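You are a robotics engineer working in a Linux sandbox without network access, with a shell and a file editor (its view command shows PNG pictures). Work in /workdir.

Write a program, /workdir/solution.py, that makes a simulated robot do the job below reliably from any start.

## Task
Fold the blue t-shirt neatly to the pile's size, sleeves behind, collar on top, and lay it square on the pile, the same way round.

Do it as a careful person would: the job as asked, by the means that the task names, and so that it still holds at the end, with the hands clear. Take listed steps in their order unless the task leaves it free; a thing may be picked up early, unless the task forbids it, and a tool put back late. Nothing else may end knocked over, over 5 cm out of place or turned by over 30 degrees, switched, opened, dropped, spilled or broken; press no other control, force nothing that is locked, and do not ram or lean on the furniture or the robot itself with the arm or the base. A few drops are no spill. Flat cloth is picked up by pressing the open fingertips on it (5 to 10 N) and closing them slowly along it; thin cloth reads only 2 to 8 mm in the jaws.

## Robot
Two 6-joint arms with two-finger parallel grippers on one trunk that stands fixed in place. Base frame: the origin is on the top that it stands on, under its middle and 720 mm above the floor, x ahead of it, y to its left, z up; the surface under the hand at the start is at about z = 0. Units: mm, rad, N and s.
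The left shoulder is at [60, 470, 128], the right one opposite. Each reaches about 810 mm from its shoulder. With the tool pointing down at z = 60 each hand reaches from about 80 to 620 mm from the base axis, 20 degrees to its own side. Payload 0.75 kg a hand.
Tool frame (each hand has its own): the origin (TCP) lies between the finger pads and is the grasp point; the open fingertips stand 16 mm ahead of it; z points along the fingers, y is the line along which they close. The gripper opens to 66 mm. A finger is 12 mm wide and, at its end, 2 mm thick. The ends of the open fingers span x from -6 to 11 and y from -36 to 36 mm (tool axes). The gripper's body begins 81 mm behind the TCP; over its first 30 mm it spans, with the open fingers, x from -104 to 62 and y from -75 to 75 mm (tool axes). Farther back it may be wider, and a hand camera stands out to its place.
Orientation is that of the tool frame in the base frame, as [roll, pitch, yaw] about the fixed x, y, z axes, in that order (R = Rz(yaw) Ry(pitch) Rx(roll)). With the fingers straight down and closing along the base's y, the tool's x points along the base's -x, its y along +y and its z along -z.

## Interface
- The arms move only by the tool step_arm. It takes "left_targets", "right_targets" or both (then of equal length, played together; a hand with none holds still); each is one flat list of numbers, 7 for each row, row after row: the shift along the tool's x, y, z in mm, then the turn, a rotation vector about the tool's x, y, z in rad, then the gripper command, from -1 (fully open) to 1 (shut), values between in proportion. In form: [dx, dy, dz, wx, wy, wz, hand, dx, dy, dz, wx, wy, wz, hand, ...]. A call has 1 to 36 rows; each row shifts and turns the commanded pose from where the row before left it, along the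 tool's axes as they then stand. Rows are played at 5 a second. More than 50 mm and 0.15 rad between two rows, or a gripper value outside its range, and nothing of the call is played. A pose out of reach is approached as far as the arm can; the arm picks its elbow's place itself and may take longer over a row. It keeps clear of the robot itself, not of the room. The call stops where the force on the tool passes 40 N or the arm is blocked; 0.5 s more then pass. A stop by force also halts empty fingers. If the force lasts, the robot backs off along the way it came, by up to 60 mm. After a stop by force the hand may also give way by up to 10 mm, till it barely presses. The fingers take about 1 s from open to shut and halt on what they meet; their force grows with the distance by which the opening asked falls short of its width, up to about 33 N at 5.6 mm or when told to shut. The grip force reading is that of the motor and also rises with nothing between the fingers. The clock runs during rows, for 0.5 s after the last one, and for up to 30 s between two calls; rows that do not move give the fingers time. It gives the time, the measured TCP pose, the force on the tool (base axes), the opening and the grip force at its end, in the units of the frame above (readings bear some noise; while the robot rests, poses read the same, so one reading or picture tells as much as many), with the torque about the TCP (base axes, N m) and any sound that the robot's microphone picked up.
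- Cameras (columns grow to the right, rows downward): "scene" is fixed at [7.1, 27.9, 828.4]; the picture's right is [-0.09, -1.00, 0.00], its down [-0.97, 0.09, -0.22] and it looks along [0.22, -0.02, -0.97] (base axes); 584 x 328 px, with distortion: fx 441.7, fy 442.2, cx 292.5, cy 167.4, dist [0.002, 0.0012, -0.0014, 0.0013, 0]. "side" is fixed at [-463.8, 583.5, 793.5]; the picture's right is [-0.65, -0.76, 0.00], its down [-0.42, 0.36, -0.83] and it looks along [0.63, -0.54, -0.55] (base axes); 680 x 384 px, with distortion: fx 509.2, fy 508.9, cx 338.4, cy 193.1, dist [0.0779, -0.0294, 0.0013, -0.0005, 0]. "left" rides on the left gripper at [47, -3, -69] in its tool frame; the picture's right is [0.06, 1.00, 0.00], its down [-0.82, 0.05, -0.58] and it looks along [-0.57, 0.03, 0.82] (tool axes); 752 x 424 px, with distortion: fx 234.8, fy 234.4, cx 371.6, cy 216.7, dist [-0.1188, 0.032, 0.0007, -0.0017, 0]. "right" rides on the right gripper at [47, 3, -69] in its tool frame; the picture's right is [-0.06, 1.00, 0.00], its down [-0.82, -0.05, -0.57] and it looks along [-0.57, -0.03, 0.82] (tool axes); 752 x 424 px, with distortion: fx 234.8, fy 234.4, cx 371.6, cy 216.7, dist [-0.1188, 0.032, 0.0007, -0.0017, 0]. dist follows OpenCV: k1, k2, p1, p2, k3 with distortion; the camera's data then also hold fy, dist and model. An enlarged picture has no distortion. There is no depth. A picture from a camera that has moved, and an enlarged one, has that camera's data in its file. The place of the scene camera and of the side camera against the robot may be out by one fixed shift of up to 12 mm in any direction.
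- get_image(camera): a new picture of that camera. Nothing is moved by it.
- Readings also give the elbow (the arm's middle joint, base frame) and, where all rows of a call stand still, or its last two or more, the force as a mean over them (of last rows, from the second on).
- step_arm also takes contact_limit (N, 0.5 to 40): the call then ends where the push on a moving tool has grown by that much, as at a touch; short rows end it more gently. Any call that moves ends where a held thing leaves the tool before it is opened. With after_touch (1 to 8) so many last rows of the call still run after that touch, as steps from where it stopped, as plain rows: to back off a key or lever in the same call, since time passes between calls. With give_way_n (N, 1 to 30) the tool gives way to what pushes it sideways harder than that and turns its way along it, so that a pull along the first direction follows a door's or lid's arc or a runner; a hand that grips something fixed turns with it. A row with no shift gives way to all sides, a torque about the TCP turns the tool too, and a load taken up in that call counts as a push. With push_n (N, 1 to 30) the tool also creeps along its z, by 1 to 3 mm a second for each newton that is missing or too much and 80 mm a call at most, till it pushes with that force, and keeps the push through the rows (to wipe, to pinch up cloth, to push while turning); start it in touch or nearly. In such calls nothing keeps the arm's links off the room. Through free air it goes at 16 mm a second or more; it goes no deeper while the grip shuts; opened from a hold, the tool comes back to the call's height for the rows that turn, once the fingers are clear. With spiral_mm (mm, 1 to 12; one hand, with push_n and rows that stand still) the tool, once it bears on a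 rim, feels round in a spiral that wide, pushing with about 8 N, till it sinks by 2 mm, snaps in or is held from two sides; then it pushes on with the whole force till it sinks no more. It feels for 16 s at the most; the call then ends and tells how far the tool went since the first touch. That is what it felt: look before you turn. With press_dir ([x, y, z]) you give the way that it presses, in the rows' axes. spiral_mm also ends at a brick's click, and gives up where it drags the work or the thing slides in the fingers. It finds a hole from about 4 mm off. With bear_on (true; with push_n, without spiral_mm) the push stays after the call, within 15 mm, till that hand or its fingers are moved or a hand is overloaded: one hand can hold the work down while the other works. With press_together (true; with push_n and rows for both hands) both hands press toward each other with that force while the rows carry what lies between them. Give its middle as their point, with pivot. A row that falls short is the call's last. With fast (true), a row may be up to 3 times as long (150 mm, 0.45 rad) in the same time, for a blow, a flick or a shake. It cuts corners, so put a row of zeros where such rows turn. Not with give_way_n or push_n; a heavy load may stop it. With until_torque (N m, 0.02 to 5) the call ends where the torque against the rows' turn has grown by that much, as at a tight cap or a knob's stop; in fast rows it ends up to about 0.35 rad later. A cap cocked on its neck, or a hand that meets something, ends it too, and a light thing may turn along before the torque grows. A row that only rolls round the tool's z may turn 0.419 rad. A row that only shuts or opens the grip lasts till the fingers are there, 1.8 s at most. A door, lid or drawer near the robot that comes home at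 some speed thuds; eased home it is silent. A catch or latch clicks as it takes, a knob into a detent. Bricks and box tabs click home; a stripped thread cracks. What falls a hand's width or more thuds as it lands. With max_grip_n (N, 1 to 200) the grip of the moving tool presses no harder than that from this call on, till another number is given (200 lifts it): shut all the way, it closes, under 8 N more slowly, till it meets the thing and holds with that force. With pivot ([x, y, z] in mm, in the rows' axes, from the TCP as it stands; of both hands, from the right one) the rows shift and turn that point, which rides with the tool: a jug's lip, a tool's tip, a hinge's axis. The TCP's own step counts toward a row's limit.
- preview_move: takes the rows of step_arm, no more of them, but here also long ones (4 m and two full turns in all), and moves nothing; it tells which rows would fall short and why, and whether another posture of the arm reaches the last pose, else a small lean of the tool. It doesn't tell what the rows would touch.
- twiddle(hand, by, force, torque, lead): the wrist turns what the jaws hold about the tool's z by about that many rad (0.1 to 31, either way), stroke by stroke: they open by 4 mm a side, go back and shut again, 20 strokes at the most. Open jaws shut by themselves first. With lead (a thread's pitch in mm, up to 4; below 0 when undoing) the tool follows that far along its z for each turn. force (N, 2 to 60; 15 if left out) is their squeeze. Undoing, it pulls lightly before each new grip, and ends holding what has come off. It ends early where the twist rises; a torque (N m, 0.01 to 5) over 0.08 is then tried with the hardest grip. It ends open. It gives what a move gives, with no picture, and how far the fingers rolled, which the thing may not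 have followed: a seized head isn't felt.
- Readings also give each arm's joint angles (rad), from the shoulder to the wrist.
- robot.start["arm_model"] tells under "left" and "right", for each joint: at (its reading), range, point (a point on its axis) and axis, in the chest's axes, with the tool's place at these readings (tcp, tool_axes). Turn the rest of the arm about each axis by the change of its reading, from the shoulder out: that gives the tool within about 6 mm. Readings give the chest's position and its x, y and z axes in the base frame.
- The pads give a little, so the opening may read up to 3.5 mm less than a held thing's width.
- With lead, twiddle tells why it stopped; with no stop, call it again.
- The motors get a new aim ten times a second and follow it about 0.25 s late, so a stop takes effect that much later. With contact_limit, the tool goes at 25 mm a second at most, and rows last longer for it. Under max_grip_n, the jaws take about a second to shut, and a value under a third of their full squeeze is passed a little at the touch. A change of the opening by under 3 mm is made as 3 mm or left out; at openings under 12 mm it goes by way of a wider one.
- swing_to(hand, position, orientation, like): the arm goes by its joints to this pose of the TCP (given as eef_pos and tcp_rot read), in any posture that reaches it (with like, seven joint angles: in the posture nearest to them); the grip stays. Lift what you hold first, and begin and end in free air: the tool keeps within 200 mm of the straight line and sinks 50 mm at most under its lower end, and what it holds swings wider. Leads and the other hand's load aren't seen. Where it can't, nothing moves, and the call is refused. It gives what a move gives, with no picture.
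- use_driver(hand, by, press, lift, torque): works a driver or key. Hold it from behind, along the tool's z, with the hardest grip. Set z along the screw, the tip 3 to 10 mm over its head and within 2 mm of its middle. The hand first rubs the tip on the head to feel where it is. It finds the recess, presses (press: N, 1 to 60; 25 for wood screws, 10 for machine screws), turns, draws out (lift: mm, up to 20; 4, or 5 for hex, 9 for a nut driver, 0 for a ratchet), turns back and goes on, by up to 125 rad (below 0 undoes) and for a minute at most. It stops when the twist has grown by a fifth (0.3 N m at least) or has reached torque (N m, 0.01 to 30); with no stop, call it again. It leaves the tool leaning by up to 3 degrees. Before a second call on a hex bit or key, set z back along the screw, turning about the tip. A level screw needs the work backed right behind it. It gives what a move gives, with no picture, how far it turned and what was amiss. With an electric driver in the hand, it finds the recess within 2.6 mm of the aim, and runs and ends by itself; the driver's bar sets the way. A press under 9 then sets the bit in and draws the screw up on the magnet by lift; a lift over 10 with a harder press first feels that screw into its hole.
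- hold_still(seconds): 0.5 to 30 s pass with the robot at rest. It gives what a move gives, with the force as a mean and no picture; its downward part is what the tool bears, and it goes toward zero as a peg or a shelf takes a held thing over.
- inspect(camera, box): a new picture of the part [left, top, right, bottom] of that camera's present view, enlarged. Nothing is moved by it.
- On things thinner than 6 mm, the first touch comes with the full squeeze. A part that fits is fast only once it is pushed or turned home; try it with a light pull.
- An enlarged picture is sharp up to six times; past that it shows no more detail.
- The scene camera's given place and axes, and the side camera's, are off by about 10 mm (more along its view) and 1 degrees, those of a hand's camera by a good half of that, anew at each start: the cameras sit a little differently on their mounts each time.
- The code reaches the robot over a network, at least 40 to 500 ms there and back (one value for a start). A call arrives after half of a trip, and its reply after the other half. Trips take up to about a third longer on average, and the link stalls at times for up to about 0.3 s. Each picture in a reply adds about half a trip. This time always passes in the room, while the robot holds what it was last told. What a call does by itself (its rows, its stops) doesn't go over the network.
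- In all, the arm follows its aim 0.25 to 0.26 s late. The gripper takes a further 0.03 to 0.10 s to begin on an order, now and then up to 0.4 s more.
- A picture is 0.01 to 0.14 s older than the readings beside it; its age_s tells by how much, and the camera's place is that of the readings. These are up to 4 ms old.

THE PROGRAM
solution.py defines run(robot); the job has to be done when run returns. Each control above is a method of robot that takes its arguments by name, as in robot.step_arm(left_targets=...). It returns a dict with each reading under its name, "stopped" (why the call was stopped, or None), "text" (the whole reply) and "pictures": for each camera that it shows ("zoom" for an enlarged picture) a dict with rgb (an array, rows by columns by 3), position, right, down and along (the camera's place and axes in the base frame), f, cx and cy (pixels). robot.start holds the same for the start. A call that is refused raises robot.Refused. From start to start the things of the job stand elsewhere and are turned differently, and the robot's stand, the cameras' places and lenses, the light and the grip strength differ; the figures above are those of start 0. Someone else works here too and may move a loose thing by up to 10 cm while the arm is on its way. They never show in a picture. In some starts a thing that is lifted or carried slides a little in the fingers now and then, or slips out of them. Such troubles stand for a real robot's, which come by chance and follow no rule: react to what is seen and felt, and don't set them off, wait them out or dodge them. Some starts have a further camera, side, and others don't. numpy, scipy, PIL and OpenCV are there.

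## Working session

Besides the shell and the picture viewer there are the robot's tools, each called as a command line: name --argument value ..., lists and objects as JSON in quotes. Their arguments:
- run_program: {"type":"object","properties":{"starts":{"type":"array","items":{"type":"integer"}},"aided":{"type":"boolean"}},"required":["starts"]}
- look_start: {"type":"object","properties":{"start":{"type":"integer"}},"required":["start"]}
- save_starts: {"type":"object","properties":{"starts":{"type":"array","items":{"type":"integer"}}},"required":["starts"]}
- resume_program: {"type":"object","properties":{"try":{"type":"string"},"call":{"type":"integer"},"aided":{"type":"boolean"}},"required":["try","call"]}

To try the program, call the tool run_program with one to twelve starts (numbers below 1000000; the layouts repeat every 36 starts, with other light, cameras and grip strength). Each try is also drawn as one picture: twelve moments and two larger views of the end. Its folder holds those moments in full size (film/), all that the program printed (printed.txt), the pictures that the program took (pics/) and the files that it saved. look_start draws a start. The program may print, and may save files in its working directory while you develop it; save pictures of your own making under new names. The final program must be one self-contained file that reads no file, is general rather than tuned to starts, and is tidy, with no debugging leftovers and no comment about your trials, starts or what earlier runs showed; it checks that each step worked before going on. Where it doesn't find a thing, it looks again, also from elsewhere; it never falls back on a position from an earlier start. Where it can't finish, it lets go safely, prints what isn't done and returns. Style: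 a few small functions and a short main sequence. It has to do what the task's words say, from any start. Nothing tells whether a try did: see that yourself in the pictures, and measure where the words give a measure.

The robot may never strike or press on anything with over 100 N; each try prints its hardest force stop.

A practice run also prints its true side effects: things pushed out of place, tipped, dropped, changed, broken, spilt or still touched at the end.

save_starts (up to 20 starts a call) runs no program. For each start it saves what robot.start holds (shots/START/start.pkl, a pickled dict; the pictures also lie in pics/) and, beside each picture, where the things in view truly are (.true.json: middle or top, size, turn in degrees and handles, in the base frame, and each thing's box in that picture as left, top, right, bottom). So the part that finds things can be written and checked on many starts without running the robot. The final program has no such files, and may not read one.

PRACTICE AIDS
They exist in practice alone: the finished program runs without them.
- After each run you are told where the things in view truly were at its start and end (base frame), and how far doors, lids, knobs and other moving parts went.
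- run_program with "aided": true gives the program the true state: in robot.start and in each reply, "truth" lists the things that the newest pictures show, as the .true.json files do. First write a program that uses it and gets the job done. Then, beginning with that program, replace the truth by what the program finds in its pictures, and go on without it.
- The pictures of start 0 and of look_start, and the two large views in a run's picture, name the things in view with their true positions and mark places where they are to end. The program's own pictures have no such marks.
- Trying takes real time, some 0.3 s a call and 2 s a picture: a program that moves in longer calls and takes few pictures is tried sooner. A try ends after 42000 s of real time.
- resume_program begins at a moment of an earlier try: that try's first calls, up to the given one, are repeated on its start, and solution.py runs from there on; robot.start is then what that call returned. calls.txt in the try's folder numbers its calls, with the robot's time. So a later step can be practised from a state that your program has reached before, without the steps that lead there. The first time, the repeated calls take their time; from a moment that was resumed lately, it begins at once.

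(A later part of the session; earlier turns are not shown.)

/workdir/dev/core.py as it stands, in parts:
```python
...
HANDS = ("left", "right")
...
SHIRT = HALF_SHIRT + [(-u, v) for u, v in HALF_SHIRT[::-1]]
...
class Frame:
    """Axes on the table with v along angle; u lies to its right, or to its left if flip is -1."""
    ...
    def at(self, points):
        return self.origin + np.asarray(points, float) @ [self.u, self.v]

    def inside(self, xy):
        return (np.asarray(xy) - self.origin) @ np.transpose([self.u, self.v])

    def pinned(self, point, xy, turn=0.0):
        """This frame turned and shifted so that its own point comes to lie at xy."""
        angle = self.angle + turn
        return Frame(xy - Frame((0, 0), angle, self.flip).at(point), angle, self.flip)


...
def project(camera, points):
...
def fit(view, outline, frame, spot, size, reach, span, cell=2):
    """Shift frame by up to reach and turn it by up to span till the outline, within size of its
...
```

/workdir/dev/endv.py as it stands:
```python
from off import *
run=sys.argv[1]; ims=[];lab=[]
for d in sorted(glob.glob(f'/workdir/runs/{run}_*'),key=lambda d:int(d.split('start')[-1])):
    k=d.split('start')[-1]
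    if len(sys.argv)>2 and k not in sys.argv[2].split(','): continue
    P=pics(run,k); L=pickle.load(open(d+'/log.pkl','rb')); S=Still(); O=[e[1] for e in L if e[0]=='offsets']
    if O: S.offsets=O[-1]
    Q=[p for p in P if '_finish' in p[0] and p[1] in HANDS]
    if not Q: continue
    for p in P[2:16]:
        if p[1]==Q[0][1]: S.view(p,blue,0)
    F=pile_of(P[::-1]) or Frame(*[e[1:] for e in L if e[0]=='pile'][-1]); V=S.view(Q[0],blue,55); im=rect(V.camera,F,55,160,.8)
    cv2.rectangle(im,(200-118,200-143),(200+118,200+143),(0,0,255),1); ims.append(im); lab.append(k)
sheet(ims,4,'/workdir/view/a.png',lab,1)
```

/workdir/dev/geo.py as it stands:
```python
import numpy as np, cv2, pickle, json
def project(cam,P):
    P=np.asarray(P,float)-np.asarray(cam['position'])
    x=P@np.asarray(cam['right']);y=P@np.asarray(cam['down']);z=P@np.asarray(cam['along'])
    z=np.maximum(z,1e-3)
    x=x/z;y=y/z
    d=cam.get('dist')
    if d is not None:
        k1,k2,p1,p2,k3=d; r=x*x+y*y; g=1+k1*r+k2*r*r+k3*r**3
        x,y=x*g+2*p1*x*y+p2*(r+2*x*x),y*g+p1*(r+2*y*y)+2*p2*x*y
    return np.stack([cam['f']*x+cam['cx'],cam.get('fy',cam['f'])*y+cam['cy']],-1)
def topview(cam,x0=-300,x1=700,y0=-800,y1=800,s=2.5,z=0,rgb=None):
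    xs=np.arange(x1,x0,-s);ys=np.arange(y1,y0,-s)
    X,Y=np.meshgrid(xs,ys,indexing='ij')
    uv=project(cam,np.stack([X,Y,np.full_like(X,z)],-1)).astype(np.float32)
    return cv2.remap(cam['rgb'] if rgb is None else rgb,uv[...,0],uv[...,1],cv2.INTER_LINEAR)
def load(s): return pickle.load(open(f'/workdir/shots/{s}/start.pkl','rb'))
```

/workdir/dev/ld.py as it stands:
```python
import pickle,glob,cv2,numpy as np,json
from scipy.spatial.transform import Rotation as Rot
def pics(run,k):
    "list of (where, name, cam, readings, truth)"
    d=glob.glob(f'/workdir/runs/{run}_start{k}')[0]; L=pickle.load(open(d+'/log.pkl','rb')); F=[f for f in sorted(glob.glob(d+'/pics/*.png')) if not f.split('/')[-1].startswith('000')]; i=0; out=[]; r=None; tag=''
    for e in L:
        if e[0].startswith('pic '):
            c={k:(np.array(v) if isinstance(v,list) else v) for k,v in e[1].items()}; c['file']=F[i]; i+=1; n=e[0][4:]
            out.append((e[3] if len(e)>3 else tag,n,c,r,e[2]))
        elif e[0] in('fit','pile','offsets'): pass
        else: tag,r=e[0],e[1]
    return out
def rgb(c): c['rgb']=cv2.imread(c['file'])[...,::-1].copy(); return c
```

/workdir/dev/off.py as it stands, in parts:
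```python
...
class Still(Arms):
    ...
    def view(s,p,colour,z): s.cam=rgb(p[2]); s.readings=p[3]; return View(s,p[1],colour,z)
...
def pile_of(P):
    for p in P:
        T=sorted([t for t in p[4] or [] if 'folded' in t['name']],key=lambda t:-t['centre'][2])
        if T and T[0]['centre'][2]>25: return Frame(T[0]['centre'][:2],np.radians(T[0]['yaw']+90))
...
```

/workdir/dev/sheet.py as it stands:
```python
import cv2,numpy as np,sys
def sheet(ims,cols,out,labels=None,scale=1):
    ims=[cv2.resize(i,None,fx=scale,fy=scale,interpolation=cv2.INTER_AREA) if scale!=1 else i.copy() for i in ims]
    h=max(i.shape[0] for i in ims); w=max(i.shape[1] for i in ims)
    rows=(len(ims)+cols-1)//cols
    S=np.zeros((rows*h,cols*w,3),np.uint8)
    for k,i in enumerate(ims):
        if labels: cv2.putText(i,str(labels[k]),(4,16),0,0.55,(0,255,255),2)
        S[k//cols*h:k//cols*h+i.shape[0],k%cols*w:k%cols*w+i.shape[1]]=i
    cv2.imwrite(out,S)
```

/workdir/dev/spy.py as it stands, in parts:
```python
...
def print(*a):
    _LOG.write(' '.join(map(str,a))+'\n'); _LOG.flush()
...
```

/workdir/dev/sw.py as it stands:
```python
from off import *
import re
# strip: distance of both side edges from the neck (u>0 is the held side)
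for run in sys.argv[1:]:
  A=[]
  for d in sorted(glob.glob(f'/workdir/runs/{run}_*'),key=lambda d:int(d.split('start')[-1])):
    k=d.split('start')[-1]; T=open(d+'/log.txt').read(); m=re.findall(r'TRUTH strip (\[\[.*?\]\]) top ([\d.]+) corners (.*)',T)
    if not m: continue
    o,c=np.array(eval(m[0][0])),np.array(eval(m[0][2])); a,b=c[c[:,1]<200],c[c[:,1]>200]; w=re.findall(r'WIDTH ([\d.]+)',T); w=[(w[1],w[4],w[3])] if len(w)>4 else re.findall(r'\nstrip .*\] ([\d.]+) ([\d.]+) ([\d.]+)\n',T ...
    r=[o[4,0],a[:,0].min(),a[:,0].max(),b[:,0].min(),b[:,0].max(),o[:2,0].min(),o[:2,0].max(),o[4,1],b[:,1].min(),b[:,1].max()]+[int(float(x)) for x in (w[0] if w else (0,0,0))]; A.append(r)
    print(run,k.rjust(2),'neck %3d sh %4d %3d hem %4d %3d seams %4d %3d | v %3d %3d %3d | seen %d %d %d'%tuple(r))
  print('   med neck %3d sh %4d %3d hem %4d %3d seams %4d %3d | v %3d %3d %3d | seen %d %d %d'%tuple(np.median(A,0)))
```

```bash
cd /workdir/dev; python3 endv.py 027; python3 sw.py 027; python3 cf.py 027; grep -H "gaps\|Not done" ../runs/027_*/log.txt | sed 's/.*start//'
```

```text
027  2 neck   7 sh  -89  92 hem  -96  97 seams  -43  41 | v  10 424 427 | seen 186 153 187
027  5 neck  10 sh  -85  98 hem  -87  93 seams  -41  31 | v   5 423 424 | seen 189 185 181
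027  7 neck   5 sh  -82  83 hem  -95  96 seams  -41  51 | v  11 421 439 | seen 187 162 190
027  9 neck  17 sh  -80 103 hem  -86  98 seams  -40  43 | v  -1 418 423 | seen 186 193 192
027 12 neck   8 sh  -78  83 hem  -89  93 seams  -30  46 | v   7 432 432 | seen 176 180 188
027 13 neck   5 sh  -92  91 hem  -95  90 seams  -28  54 | v   0 422 425 | seen 189 186 185
027 20 neck   8 sh  -86  96 hem -103  78 seams  -61  17 | v   9 421 429 | seen 188 175 178
027 23 neck  12 sh  -85  85 hem  -85  98 seams  -21  42 | v  11 434 434 | seen 180 182 185
027 25 neck   5 sh  -82  87 hem  -78 103 seams  -27  56 | v   6 425 431 | seen 185 181 187
027 26 neck  14 sh  -88  92 hem  -95  97 seams  -41  31 | v   1 424 424 | seen 195 183 190
027 29 neck  17 sh  -82  92 hem  -89  75 seams  -22  14 | v  -1 423 424 | seen 161 186 173
027 33 neck  23 sh  -89 100 hem  -82  96 seams  -27  40 | v   2 422 426 | seen 193 181 182
   med neck   9 sh  -85  92 hem  -89  96 seams  -35  41 | v   5 423 426 | seen 186 181 186
027  2  | F* w 5.6 l 0.96 dl  20  14 c0  -42 cuff   46 sh  96> 99 hem   4 | N  w 6.2 l 0.40 dl  20  21 c0  -63 cuff   30 sh  84> 88 hem  12
027  5  | F  w 6.4 l 0.89 dl   8  10 c0  -57 cuff   11 sh  89> 83 hem  13 | N* w 6.9 l 0.39 dl   1 -16 c0  -32 cuff   92 sh  94>132 hem  25
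027  7  | F* w 6.2 l 0.96 dl  16  14 c0  -47 cuff   41 sh  87> 89 hem  -5 | N  w 5.6 l 0.29 dl  28  28 c0  -66 cuff   27 sh  78> 88 hem -22
027  9  | F  w 6.3 l 0.90 dl  16  18 c0  -41 cuff    1 sh  86> 85 hem   9 | N* w 5.0 l 0.48 dl  14  14 c0  -35 cuff   94 sh  97>126 hem  51
027 12  | F* w 6.0 l 0.93 dl  32  32 c0  -46 cuff   42 sh  86> 82 hem   9 | N  w 5.5 l 0.40 dl  23  23 c0  -69 cuff   59 sh  75> 92 hem  -3
027 13  | F* w 5.8 l 0.89 dl  25  25 c0  -31 cuff   37 sh  98>124 hem   9 | N  w 5.8 l 0.41 dl  14  14 c0  -61 cuff   54 sh  86> 75 hem  14
027 20  | F  w 5.8 l 0.84 dl  22  21 c0  -65 cuff   47 sh  88> 97 hem  35 | N* w 5.9 l 0.31 dl  11  11 c0  -28 cuff   69 sh  94>101 hem -12
027 23  | F* w 5.5 l 0.92 dl  16  13 c0  -47 cuff   45 sh  97>116 hem  36 | N  w 6.8 l 0.31 dl  20  20 c0  -68 cuff   23 sh  73> 91 hem  14
027 25  | F* w 6.1 l 0.96 dl  12  13 c0  -50 cuff   59 sh  87> 95 hem  28 | N  w 6.1 l 0.33 dl  14  15 c0  -58 cuff   18 sh  83> 89 hem -33
027 26  | F  w 5.5 l 0.94 dl  14  14 c0  -67 cuff   19 sh  78> 97 hem   6 | N* w 5.9 l 0.41 dl  16  16 c0  -24 cuff   54 sh 103>113 hem  70
027 29  | F  w 6.2 l 0.93 dl  15  15 c0  -72 cuff   22 sh  75> 69 hem  26 | N* w 5.9 l 0.37 dl  16  16 c0  -17 cuff  134 sh 100>103 hem  14
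027 33  | F  w 5.9 l 0.93 dl  11  19 c0  -83 cuff   19 sh  77> 78 hem  11 | N* w 5.9 l 0.37 dl  17  17 c0   -8 cuff  101 sh 111>153 hem  40
held 12 cuff [ 41.  152.9   0.3] res 14.8
held 12 sh [94.1 75.   0.3] res 7.3
held 12 hem [  6.2 -55.3   0.4] res 17.5
first 12 cuff [  43.5 -168.     1.8] res 23.0
first 12 sh [ 92.4 -74.4   2.2] res 10.5
first 12 hem [  9.5 -38.7   1.7] res 19.5
12/log.txt:gaps [[-10.5, -1.5], [-4.5, 5.5], [-4.5, 9.5], [5.0, -24.0]]
13/log.txt:gaps [[-5.5, -2.5], [-2.5, 9.5], [5.5, 13.5], [4.0, -15.0]]
2/log.txt:gaps [[-11.5, -7.5], [-11.5, 6.5], [-12.5, 17.5], [-17.0, -1.0]]
20/log.txt:gaps [[-13.5, -7.5], [5.5, -7.5], [7.5, 0.5], [8.0, -18.0]]
23/log.txt:gaps [[-4.5, -4.5], [7.5, 1.5], [12.5, 6.5], [6.0, -20.0]]
25/log.txt:gaps [[-11.5, -6.5], [-3.5, 0.5], [-1.5, -0.5], [6.0, -22.0]]
26/log.txt:gaps [[-4.5, -6.5], [-4.5, 11.5], [-1.5, 30.5], [-9.0, -7.0]]
26/log.txt:Not done: the shirt does not lie within 25 mm of the pile's size and edges
29/log.txt:gaps [[-1.5, -16.5], [6.5, -11.5], [0.5, 9.5], [-7.0, -4.0]]
33/log.txt:gaps [[7.5, -7.5], [20.5, 0.5], [4.5, 8.5], [3.0, -8.0]]
5/log.txt:gaps [[6.5, -3.5], [20.5, -2.5], [24.5, 10.5], [-1.0, -1.0]]
5/log.txt:Not done: the shirt does not lie within 25 mm of the pile's size and edges
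7/log.txt:gaps [[-14.5, -11.5], [-7.5, -0.5], [-9.5, 8.5], [8.0, -23.0]]
7/log.txt:Not done: the shirt does not lie within 25 mm of the pile's size and edges
9/log.txt:gaps [[-0.5, 3.5], [5.5, 4.5], [3.5, 11.5], [-3.0, -6.0]]
```

View /workdir/view/a.png

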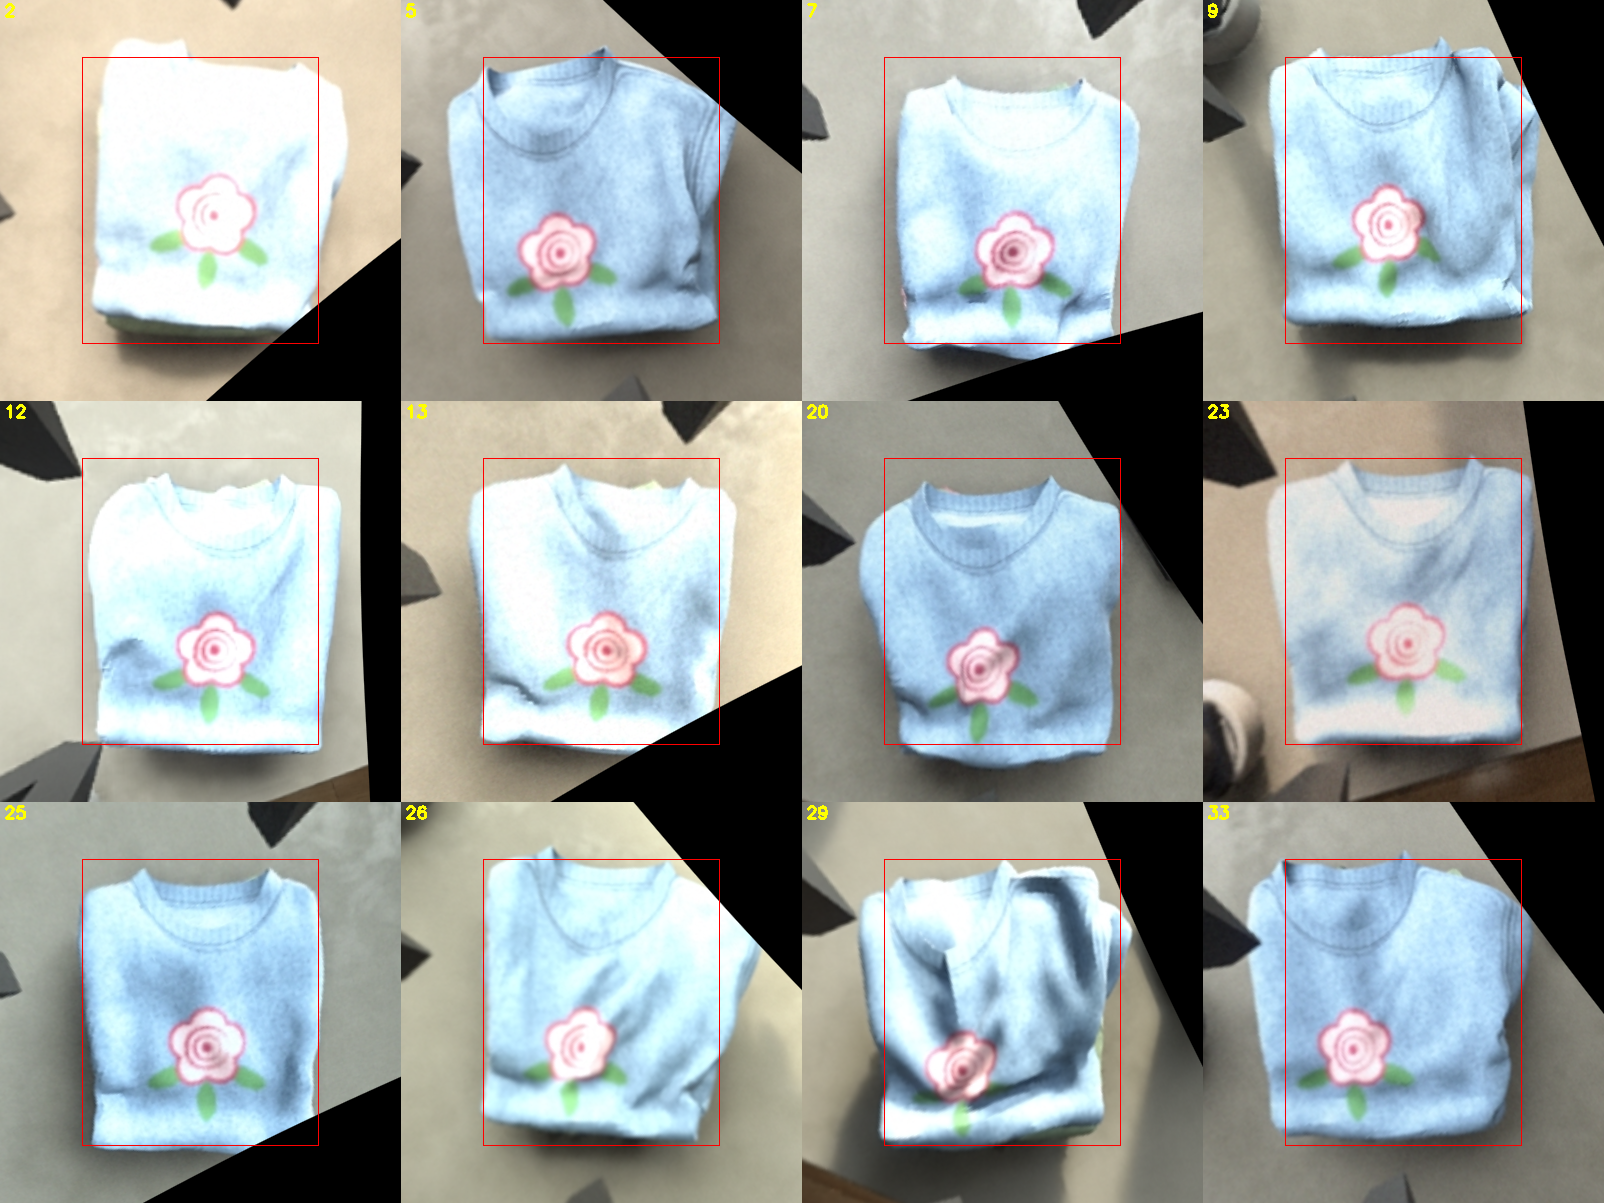

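```bash
cd /workdir/dev; cat > ly.py <<'E'
from off import *
import re
# cloth's marks during the to-and-fro lay-down (strip frame): far hem, held hem, far cuff, held cuff, neck
run=sys.argv[1]; A={}
for d in sorted(glob.glob(f'/workdir/runs/{run}_*'),key=lambda d:int(d.split('start')[-1])):
    k=d.split('start')[-1]; T=open(d+'/log.txt').read(); m=[np.array(eval(x)) for x in re.findall(r'TRUTH (?:lay|strip) (\[\[.*?\]\])',T)]
    P=pile_of(pics(run,k)); b=P.v[0]<0; A[k]=(b,np.array([x[[1,0,2,3,4] if b else [0,1,3,2,4]] for x in m]))
for i in map(int,sys.argv[2].split(',')):
    print('stage',i)
    for b in(0,1):
        for k,(bb,m) in A.items():
            if bb==b and len(m)>i: print('  ','AB'[b],k.rjust(2),' | '.join('%4d %4d %3d'%tuple(p) for p in m[i]))
E
python3 ly.py 027 0,1,2,3,5
```

```text
stage 0
   A  2  139  428 118 |  136  430 300 |   99  100  30 |  139   85 198 |  112    7 271
   A  7  109  435 113 |  133  430 298 |   95  108  21 |  126   92 194 |  114   10 263
   A 12  105  427 105 |  130  433 294 |   86   97  29 |  117   89 198 |  118    6 269
   A 13  148  419 113 |  124  418 303 |   99   99  32 |  135   87 205 |  107   -2 271
   A 23  111  425 106 |  137  440 302 |  111  101  26 |  136   94 201 |  116   10 272
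   A 25  133  423 109 |  137  431 298 |  101  106  29 |  141   87 203 |  122    2 266
   B  5  122  422 120 |  151  420 302 |   75  112  32 |  150   85 212 |  104   10 272
   B  9  129  414 125 |  154  421 296 |  109   91  33 |  157   76 217 |  120    1 280
   B 20  126  431 130 |  132  424 287 |  119  121  33 |  159   91 210 |  121   10 270
   B 26  140  413 117 |  140  402 295 |  100  103  38 |  155   87 221 |  107    6 282
   B 29  139  404 113 |  133  413 292 |  113   92  37 |  137   80 214 |  113   -3 282
   B 33  126  411 112 |  156  419 292 |   64   93  46 |  140   72 196 |  104   -1 289
stage 1
   A  2   24  428  50 |   30  433 233 |   49  103   1 |   25   88 134 |   -1   10 211
   A  7   25  434  55 |   30  430 240 |   52  114   1 |   22   91 140 |    2   13 212
   A 12   35  422  44 |   31  433 233 |   51  103   1 |   13   88 139 |    4    6 215
   A 13   10  415  39 |   20  418 233 |   44  100   6 |   26   87 142 |   -9    1 209
   A 23   23  419  38 |   27  440 232 |   64  101   1 |   30   89 143 |   12    8 216
   A 25    2  422  43 |   30  433 232 |   50  109   1 |   40   87 144 |   16    4 208
   B  5   36  414  43 |   38  421 210 |   42  104   2 |   52   79 154 |    7    7 214
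   B  9   27  417  57 |   33  426 226 |   57   98   1 |   57   79 153 |   12    2 215
   B 20  -10  421  55 |   22  422 204 |   41  111   1 |   50   82 147 |   15    5 212
   B 26   12  413  47 |   15  411 223 |   44   99   1 |   47   86 155 |    3    3 218
   B 29   11  402  42 |   13  421 215 |   29   94   1 |   27   79 151 |   10   -3 221
   B 33   49  416  53 |   42  425 223 |   27   89   1 |   44   77 132 |    2    3 223
stage 2
   A  2  -49  424   2 |  -97  436 119 |   44  104   1 | -102   88  23 | -136   12 102
   A  7  -40  436   2 |  -95  429 123 |   47  111   5 | -110   91  12 | -141   18  87
   A 12  -32  425   2 |  -99  436 119 |   45   98   2 | -102   91  26 | -132    8 103
   A 13  -31  410   2 | -106  418 121 |   33   98   9 |  -99   83  39 | -136   -3 111
   A 23  -23  423   2 |  -98  441 120 |   55   99   5 |  -98   89  30 | -125   11 107
   A 25  -35  425   2 |  -96  433 121 |   49  105   3 |  -90   87  31 | -123    3  95
   B  5  -50  419   2 |  -93  421 112 |   35  111   2 |  -77   77  45 | -111    3 102
   B  9  -54  412   2 |  -95  425 111 |   50   98   3 |  -65   77  48 | -109   -1 111
   B 20  -69  424   2 | -105  422 100 |   35  114   3 |  -78   84  40 |  -97    4 105
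   B 26  -44  417   2 | -111  409 117 |   35   99   3 |  -84   83  48 | -118   -2 112
   B 29  -35  407   2 | -112  423 108 |   20   97   5 | -102   81  42 | -125   -5 112
   B 33  -30  415   2 |  -88  425 112 |   25   86   5 |  -73   77  26 | -119    4 114
stage 3
   A  2  -50  424   2 |   29  432  22 |   44  104   1 |  -64   84  14 |  -17    9  20
   A  7  -41  435   2 |   28  423  46 |   47  111   4 |  -67   90  13 |  -13   12  33
   A 12  -31  428   2 |   27  434  38 |   45   98   2 |  -75   95  11 |  -18    8  29
   A 13  -28  413   2 |   22  416  40 |   33   98   9 |  -57   80  10 |  -16   -3  27
   A 23  -23  425   2 |   33  438  26 |   54   98   1 |  -60   89   8 |  -12   10  13
   A 25  -35  425   2 |   31  431  39 |   49  105   2 |  -61   87   9 |  -17    4  25
   B  5  -50  419   2 |   20  424  10 |   35  111   2 |  -58   78  15 |  -23    0  23
   B  9  -53  413   2 |   25  427  31 |   50   98   2 |  -30   83  15 |   -6   -2  30
   B 20  -68  424   2 |   17  424  12 |   35  114   2 |  -61   86  20 |  -11    4  31
   B 26  -43  417   2 |   14  419  28 |   35   99   2 |  -59   83  12 |  -11   -2  37
   B 29  -34  407   2 |    2  425   9 |   21   97   4 |  -72   83  11 |  -14   -4  25
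   B 33  -30  416   2 |   27  427  27 |   26   87   4 |  -67   82  10 |   -9    1  40
stage 5
   A  2  -43  427   2 |   41  434   2 |   47  104   1 |  -57   85  15 |    7   10   2
   A  7  -41  435   2 |   51  426   2 |   52  112   1 |  -61   88  15 |    5   11   2
   A 12  -30  428   2 |   46  435   2 |   52  100   1 |  -64   94  11 |    8    7   2
   A 13  -28  413   2 |   54  413   2 |   37   95   4 |  -56   82  10 |    5    0   2
   A 23  -21  425   2 |   42  437   6 |   58   96   1 |  -56   91  10 |   12   11   2
   A 25  -27  426   2 |   56  429   2 |   53  104   1 |  -55   89  13 |    5    6   2
   B  5  -41  420   1 |   31  425   1 |   40  113   1 |  -48   79  14 |   10    5   3
   B  9  -40  415   2 |   43  423   2 |   50  100   1 |  -25   84  13 |   17   -1   2
   B 20  -61  425   2 |   17  425   1 |   36  114   1 |  -57   85  15 |    8    9   2
   B 26  -41  418   2 |   31  421   3 |   37  100   1 |  -53   83  13 |   14    1   2
   B 29  -22  405   2 |   14  423   2 |   34  100   1 |  -54   83  11 |   17   -1   2
   B 33  -27  415   2 |   40  425   2 |   30   89   1 |  -60   82   9 |   23    2   2
```

```bash
cd /workdir/dev; cat gv.py; python3 gv.py 027 shoulder 7,12,23,5,9,33; for k in 7 12 23 5 9 33; do echo == $k; grep -A1 "take.pinch" ../runs/027_start$k/log.txt | grep "^    r" | tail -3; grep "TRUTH collar" ../runs/027_start$k/log.txt | cut -c1-140; done
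```

```text
from off import *
# gv.py run which(hem|shoulder) starts : last hand picture before the pinch with the fitted outline
run,which=sys.argv[1:3]; ims=[];lab=[]
for k in sys.argv[3].split(','):
    d=glob.glob(f'/workdir/runs/{run}_start{k}')[0]; L=pickle.load(open(d+'/log.pkl','rb')); P=pics(run,k); S=Still(); S.offsets=[e[1] for e in L if e[0]=='offsets'][0]
    [S.view(p,blue,0) for p in P[2:17] if p[1] in HANDS]
    fits=[L[i+1] for i,e in enumerate(L) if e[0].startswith('pic ') and 'home_in' in e[3]]; Q=[p for p in P if 'home_in' in p[0]]; g=HEM if which=='hem' else SHOULDER
    for j in([6,8] if which=='hem' else [9,11]):
        V=S.view(Q[j],blue,5); im=V.camera['rgb'][...,::-1].copy(); F=Frame(*fits[j][1:4]); o=np.array(SHIRT,float); o=np.concatenate([np.linspace(a,b,10) for a,b in zip(o,o[1:])])
        for q in project(V.camera,np.c_[F.at(o),[5]*len(o)]): cv2.circle(im,tuple(np.int32(np.clip(q,-999,2000)).tolist()),1,(0,0,255),-1)
        cv2.circle(im,tuple(np.int32(project(V.camera,np.r_[F.at(g.point),5])).tolist()),4,(0,255,255),-1); ims.append(im[:330,130:620]); lab.append('%s %.2f'%(k,fits[j][4]))
sheet(ims,4,'/workdir/view/a.png',lab,.8)
== 7
    r cmd [209.  61.  41.] off [-0.1  1.6  4.9] rot [ 0.4 -0.2 -0. ] tilt 14 cross 3 F [0.3, 2.2, 4.3] w 45.8 gf 0
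    r cmd [209.  60.  19.] off [-0.3  1.1  7.2] rot [ 0.5 -0.2  0. ] tilt 14 cross 3 F [0.4, 2.0, 4.8] w 45.8 gf 0
    r cmd [209.  60.  19.] off [2.2 3.  6.5] rot [ 1.4 -0.3  0.3] tilt 15 cross 4 F [-1.9, -6.6, 11.4] w 3.5 gf 33
  TRUTH collar [[80, 409, 2], [120, 391, 111], [210, 97, 11], [-156, 224, 5], [-3, 32, 2]] top 168.0 corners [[215, 100], [49, 15], [-172, 2
== 12
    r cmd [215.  57.  41.] off [-1.6  2.7 10.3] rot [ 1.  -0.1  0.3] tilt 15 cross 2 F [0.4, 2.5, 5.8] w 46.0 gf 0
    r cmd [215.  57.  19.] off [0.2 1.9 6.5] rot [0.3 0.1 0.3] tilt 14 cross 2 F [-0.1, 3.2, 5.6] w 46.0 gf 0
    r cmd [215.  57.  19.] off [1.8 4.5 3.5] rot [ 1.5 -0.6 -0.2] tilt 16 cross 2 F [-1.2, -4.9, 11.6] w 3.1 gf 33
  TRUTH collar [[65, 391, 2], [112, 404, 107], [209, 85, 10], [-173, 223, 1], [-3, 38, 2]] top 166.0 corners [[220, 84], [-58, 41], [-179, 2
== 23
    r cmd [214.  48.  19.] off [1.3 1.6 7. ] rot [ 0.4 -0.2 -0.3] tilt 12 cross 0 F [0.4, 1.5, 4.7] w 45.8 gf 0
    r cmd [214.  48.  19.] off [2.5 4.8 1.1] rot [ 1.4 -0.8  0.3] tilt 13 cross -0 F [1.2, 4.7, 10.6] w 6.3 gf 5
    r cmd [214.  48.  14.] off [2.3 4.9 6.2] rot [ 1.5 -0.6  0.2] tilt 13 cross -0 F [2.1, 5.5, 10.5] w 3.6 gf 17
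  TRUTH collar [[30, 396, 2], [118, 403, 105], [209, 82, 11], [-157, 220, 6], [-5, 36, 2]] top 160.0 corners [[222, 83], [-60, 37], [-180, 2
== 5
    r cmd [ 339. -144.   17.] off [2.1 0.9 4.2] rot [ 0.6 -0.1  0.1] tilt 12 cross -0 F [2.3, 2.2, 5.5] w 46.0 gf 0
    r cmd [ 339. -144.   17.] off [-1.5  5.2  1.3] rot [ 0.6 -0.5 -0. ] tilt 12 cross -0 F [-1.7, -0.1, 9.2] w 4.7 gf 5
    r cmd [ 339. -144.   14.] off [-1.5  5.3  5.1] rot [ 0.7 -0.5 -0. ] tilt 12 cross -0 F [-1.4, 0.2, 9.8] w 3.5 gf 23
  TRUTH collar [[111, 384, 81], [46, 380, 44], [-138, 196, 1], [215, 113, 10], [-2, 32, 8]] top 153.0 corners [[234, 119], [99, 397], [-152,
== 9
    r cmd [ 358. -141.   41.] off [ 1.4 -1.   5.2] rot [ 0.5 -0.6 -0.4] tilt 12 cross -0 F [1.1, 0.7, 4.4] w 46.2 gf 0
    r cmd [ 358. -141.   19.] off [1.8 0.6 5.6] rot [ 0.6 -0.1  0.4] tilt 12 cross 0 F [2.2, 1.6, 4.2] w 46.2 gf 0
    r cmd [ 358. -141.   19.] off [1.3 2.9 2.7] rot [ 0.8 -0.2 -0.8] tilt 13 cross -0 F [-1.7, -0.8, 9.9] w 3.8 gf 33
  TRUTH collar [[106, 408, 102], [60, 350, 43], [-143, 216, 3], [219, 122, 8], [0, 23, 2]] top 165.0 corners [[240, 136], [106, 408], [-143,
== 33
    r cmd [ 345. -141.   45.] off [ 0.5 -2.3  4.2] rot [ 0.4 -0.5 -0.1] tilt 14 cross 0 F [2.8, 1.8, 3.3] w 45.9 gf 0
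    r cmd [ 345. -141.   23.] off [1.  0.7 6.6] rot [ 0.5 -0.2  0.3] tilt 14 cross 0 F [2.3, 0.4, 4.9] w 45.9 gf 0
    r cmd [ 345. -141.   23.] off [ 0.1  4.7 -1. ] rot [ 1.1 -0.6 -0.3] tilt 14 cross -0 F [-3.2, -1.3, 7.2] w 3.4 gf 33
  TRUTH collar [[113, 395, 93], [60, 384, 2], [-141, 217, 4], [165, 123, -94], [5, 28, 3]] top 156.0 corners [[163, 84], [113, 395], [-141, 
```

View /workdir/view/a.png

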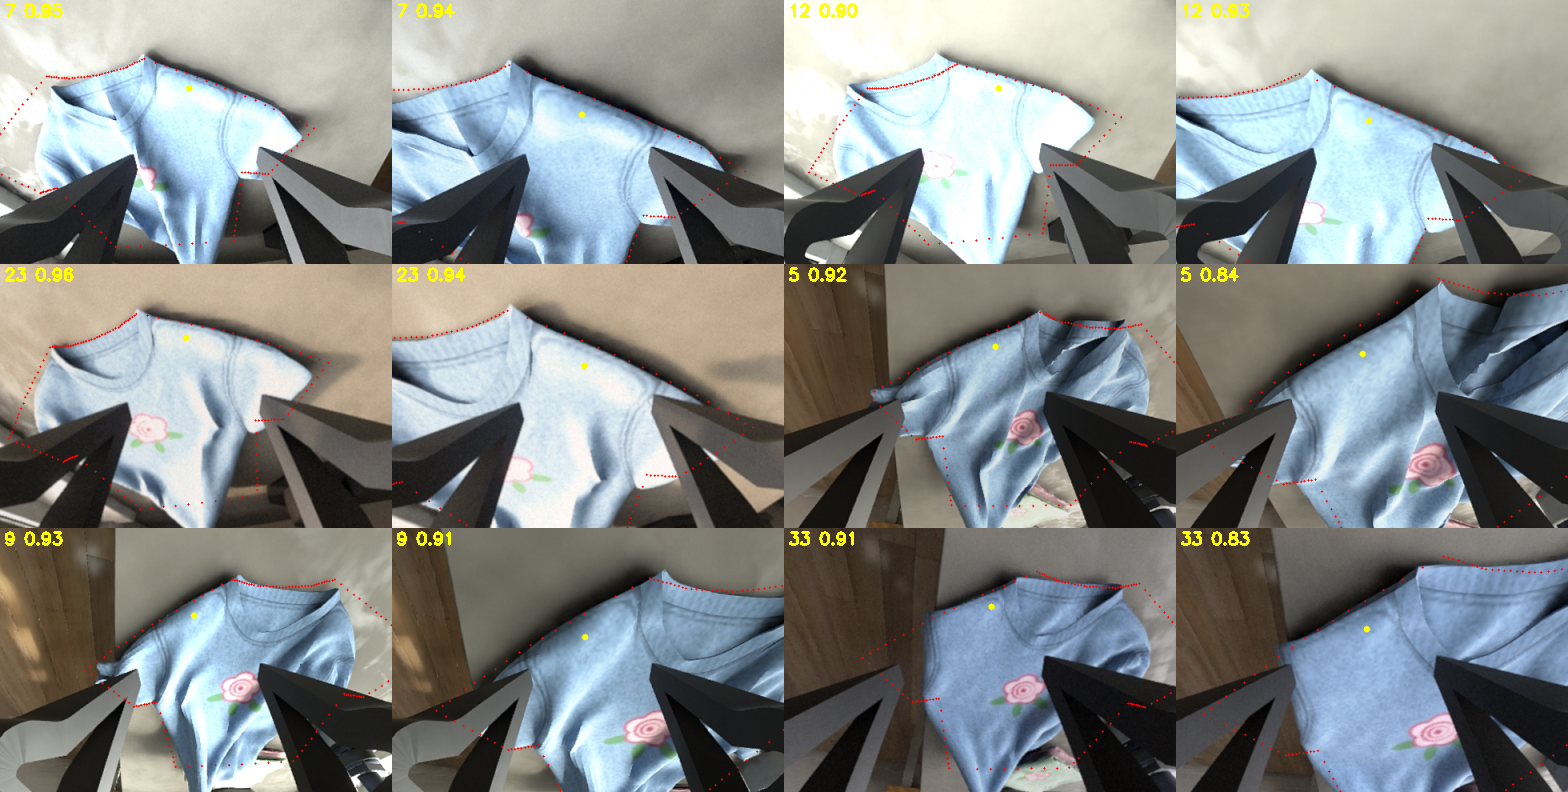

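```bash
cd /workdir/dev
cat > sf.py <<'E'
from off import *
ims=[];lab=[]
for run,k in [('027',k) for k in '5 9 33 20 26 29 7 12 13 2'.split()]+[('026','33'),('026','4')]:
    d=glob.glob(f'/workdir/runs/{run}_start{k}')[0]; L=pickle.load(open(d+'/log.pkl','rb')); P=pics(run,k); S=Still(); S.offsets=[e[1] for e in L if e[0]=='offsets'][0]
    [S.view(p,blue,0) for p in P[2:17] if p[1] in HANDS]
    fits=[L[i+1] for i,e in enumerate(L) if e[0].startswith('pic ') and 'home_in' in e[3]]; Q=[p for p in P if 'home_in' in p[0]]
    V=[S.view(Q[j],blue,6) for j in(9,10,11)]; F0=Frame(*fits[11][1:4]); way=F0.flip; o=''; im=V[2].camera['rgb'][...,::-1].copy()
    G=Frame((0,0),np.pi/2+.3*way,way).pinned((96,36),(282+way*80,(-200 if way>0 else 0)+44))
    for (spot,size),col in zip((((80,15),(100,60)),((62,8),(80,50)),((58,8),(62,45))),((0,0,255),(0,200,0),(255,0,255))):
        F=G
        for v,db in zip(V,((36,.2),(26,.15),(12,0))): F,sc=fit(v,SHIRT,F,spot,size,*db)
        o+=' | %s %3.0f %.2f'%(F0.inside(F.at((96,36)))-(96,36),np.degrees(F.angle-F0.angle),sc)
        for pt in((53,0),(96,36),(140,43)): cv2.circle(im,tuple(np.int32(project(V[2].camera,np.r_[F.at(pt),6])).tolist()),3,col,-1)
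    print(run,k.rjust(2),o); ims.append(im[:200,200:550]); lab.append(k)
sheet(ims,4,'/workdir/view/a.png',lab,1.14)
E
python3 sf.py
```

```text
027  5  | [2.1 0.6]   0 0.84 | [0.9 0.8]   0 0.82 | [5.7 4.6]   3 0.84
027  9  | [-2. -1.]   0 0.91 | [-1.7 -2.7]  -3 0.94 | [-1.7 -2.9]  -3 0.95
027 33  | [2.1 0.6]   0 0.84 | [6.1 4.2]   3 0.85 | [8.4 6.4]   6 0.85
027 20  | [1.6 1.3]   0 0.93 | [4.  2.5]   0 0.95 | [4.  2.3]   0 0.96
027 26  | [0.1 0.8]   0 0.91 | [2.4 1.9]   0 0.91 | [0.4 1.7]   0 0.92
027 29  | [2.1 0.8]   0 0.91 | [-0.5 -1. ]  -3 0.91 | [-0.5 -1.2]  -3 0.91
027  7  | [2.1 0.8]   0 0.93 | [ 0.4 -0.1]   0 0.93 | [-2.2 -1.9]   3 0.95
027 12  | [0.2 0.4]   0 0.94 | [3.4 1.8]   0 0.96 | [3.5 1.2]   0 0.95
027 13  | [-3.8 -2.2]   3 0.92 | [-2. -2.]   3 0.90 | [2.6 1.5]   0 0.92
027  2  | [2.1 0.8]   0 0.95 | [2.4 1.9]   0 0.94 | [2.4 1.7]   0 0.95
026 33  | [ 3.  -0.1]   0 0.85 | [8.7 3.8]   3 0.84 | [10.7  4.4]   3 0.84
026  4  | [-1.  -0.1]   0 0.87 | [ 2.4 -0.3]   0 0.85 | [4.8 2.5]   3 0.87
```

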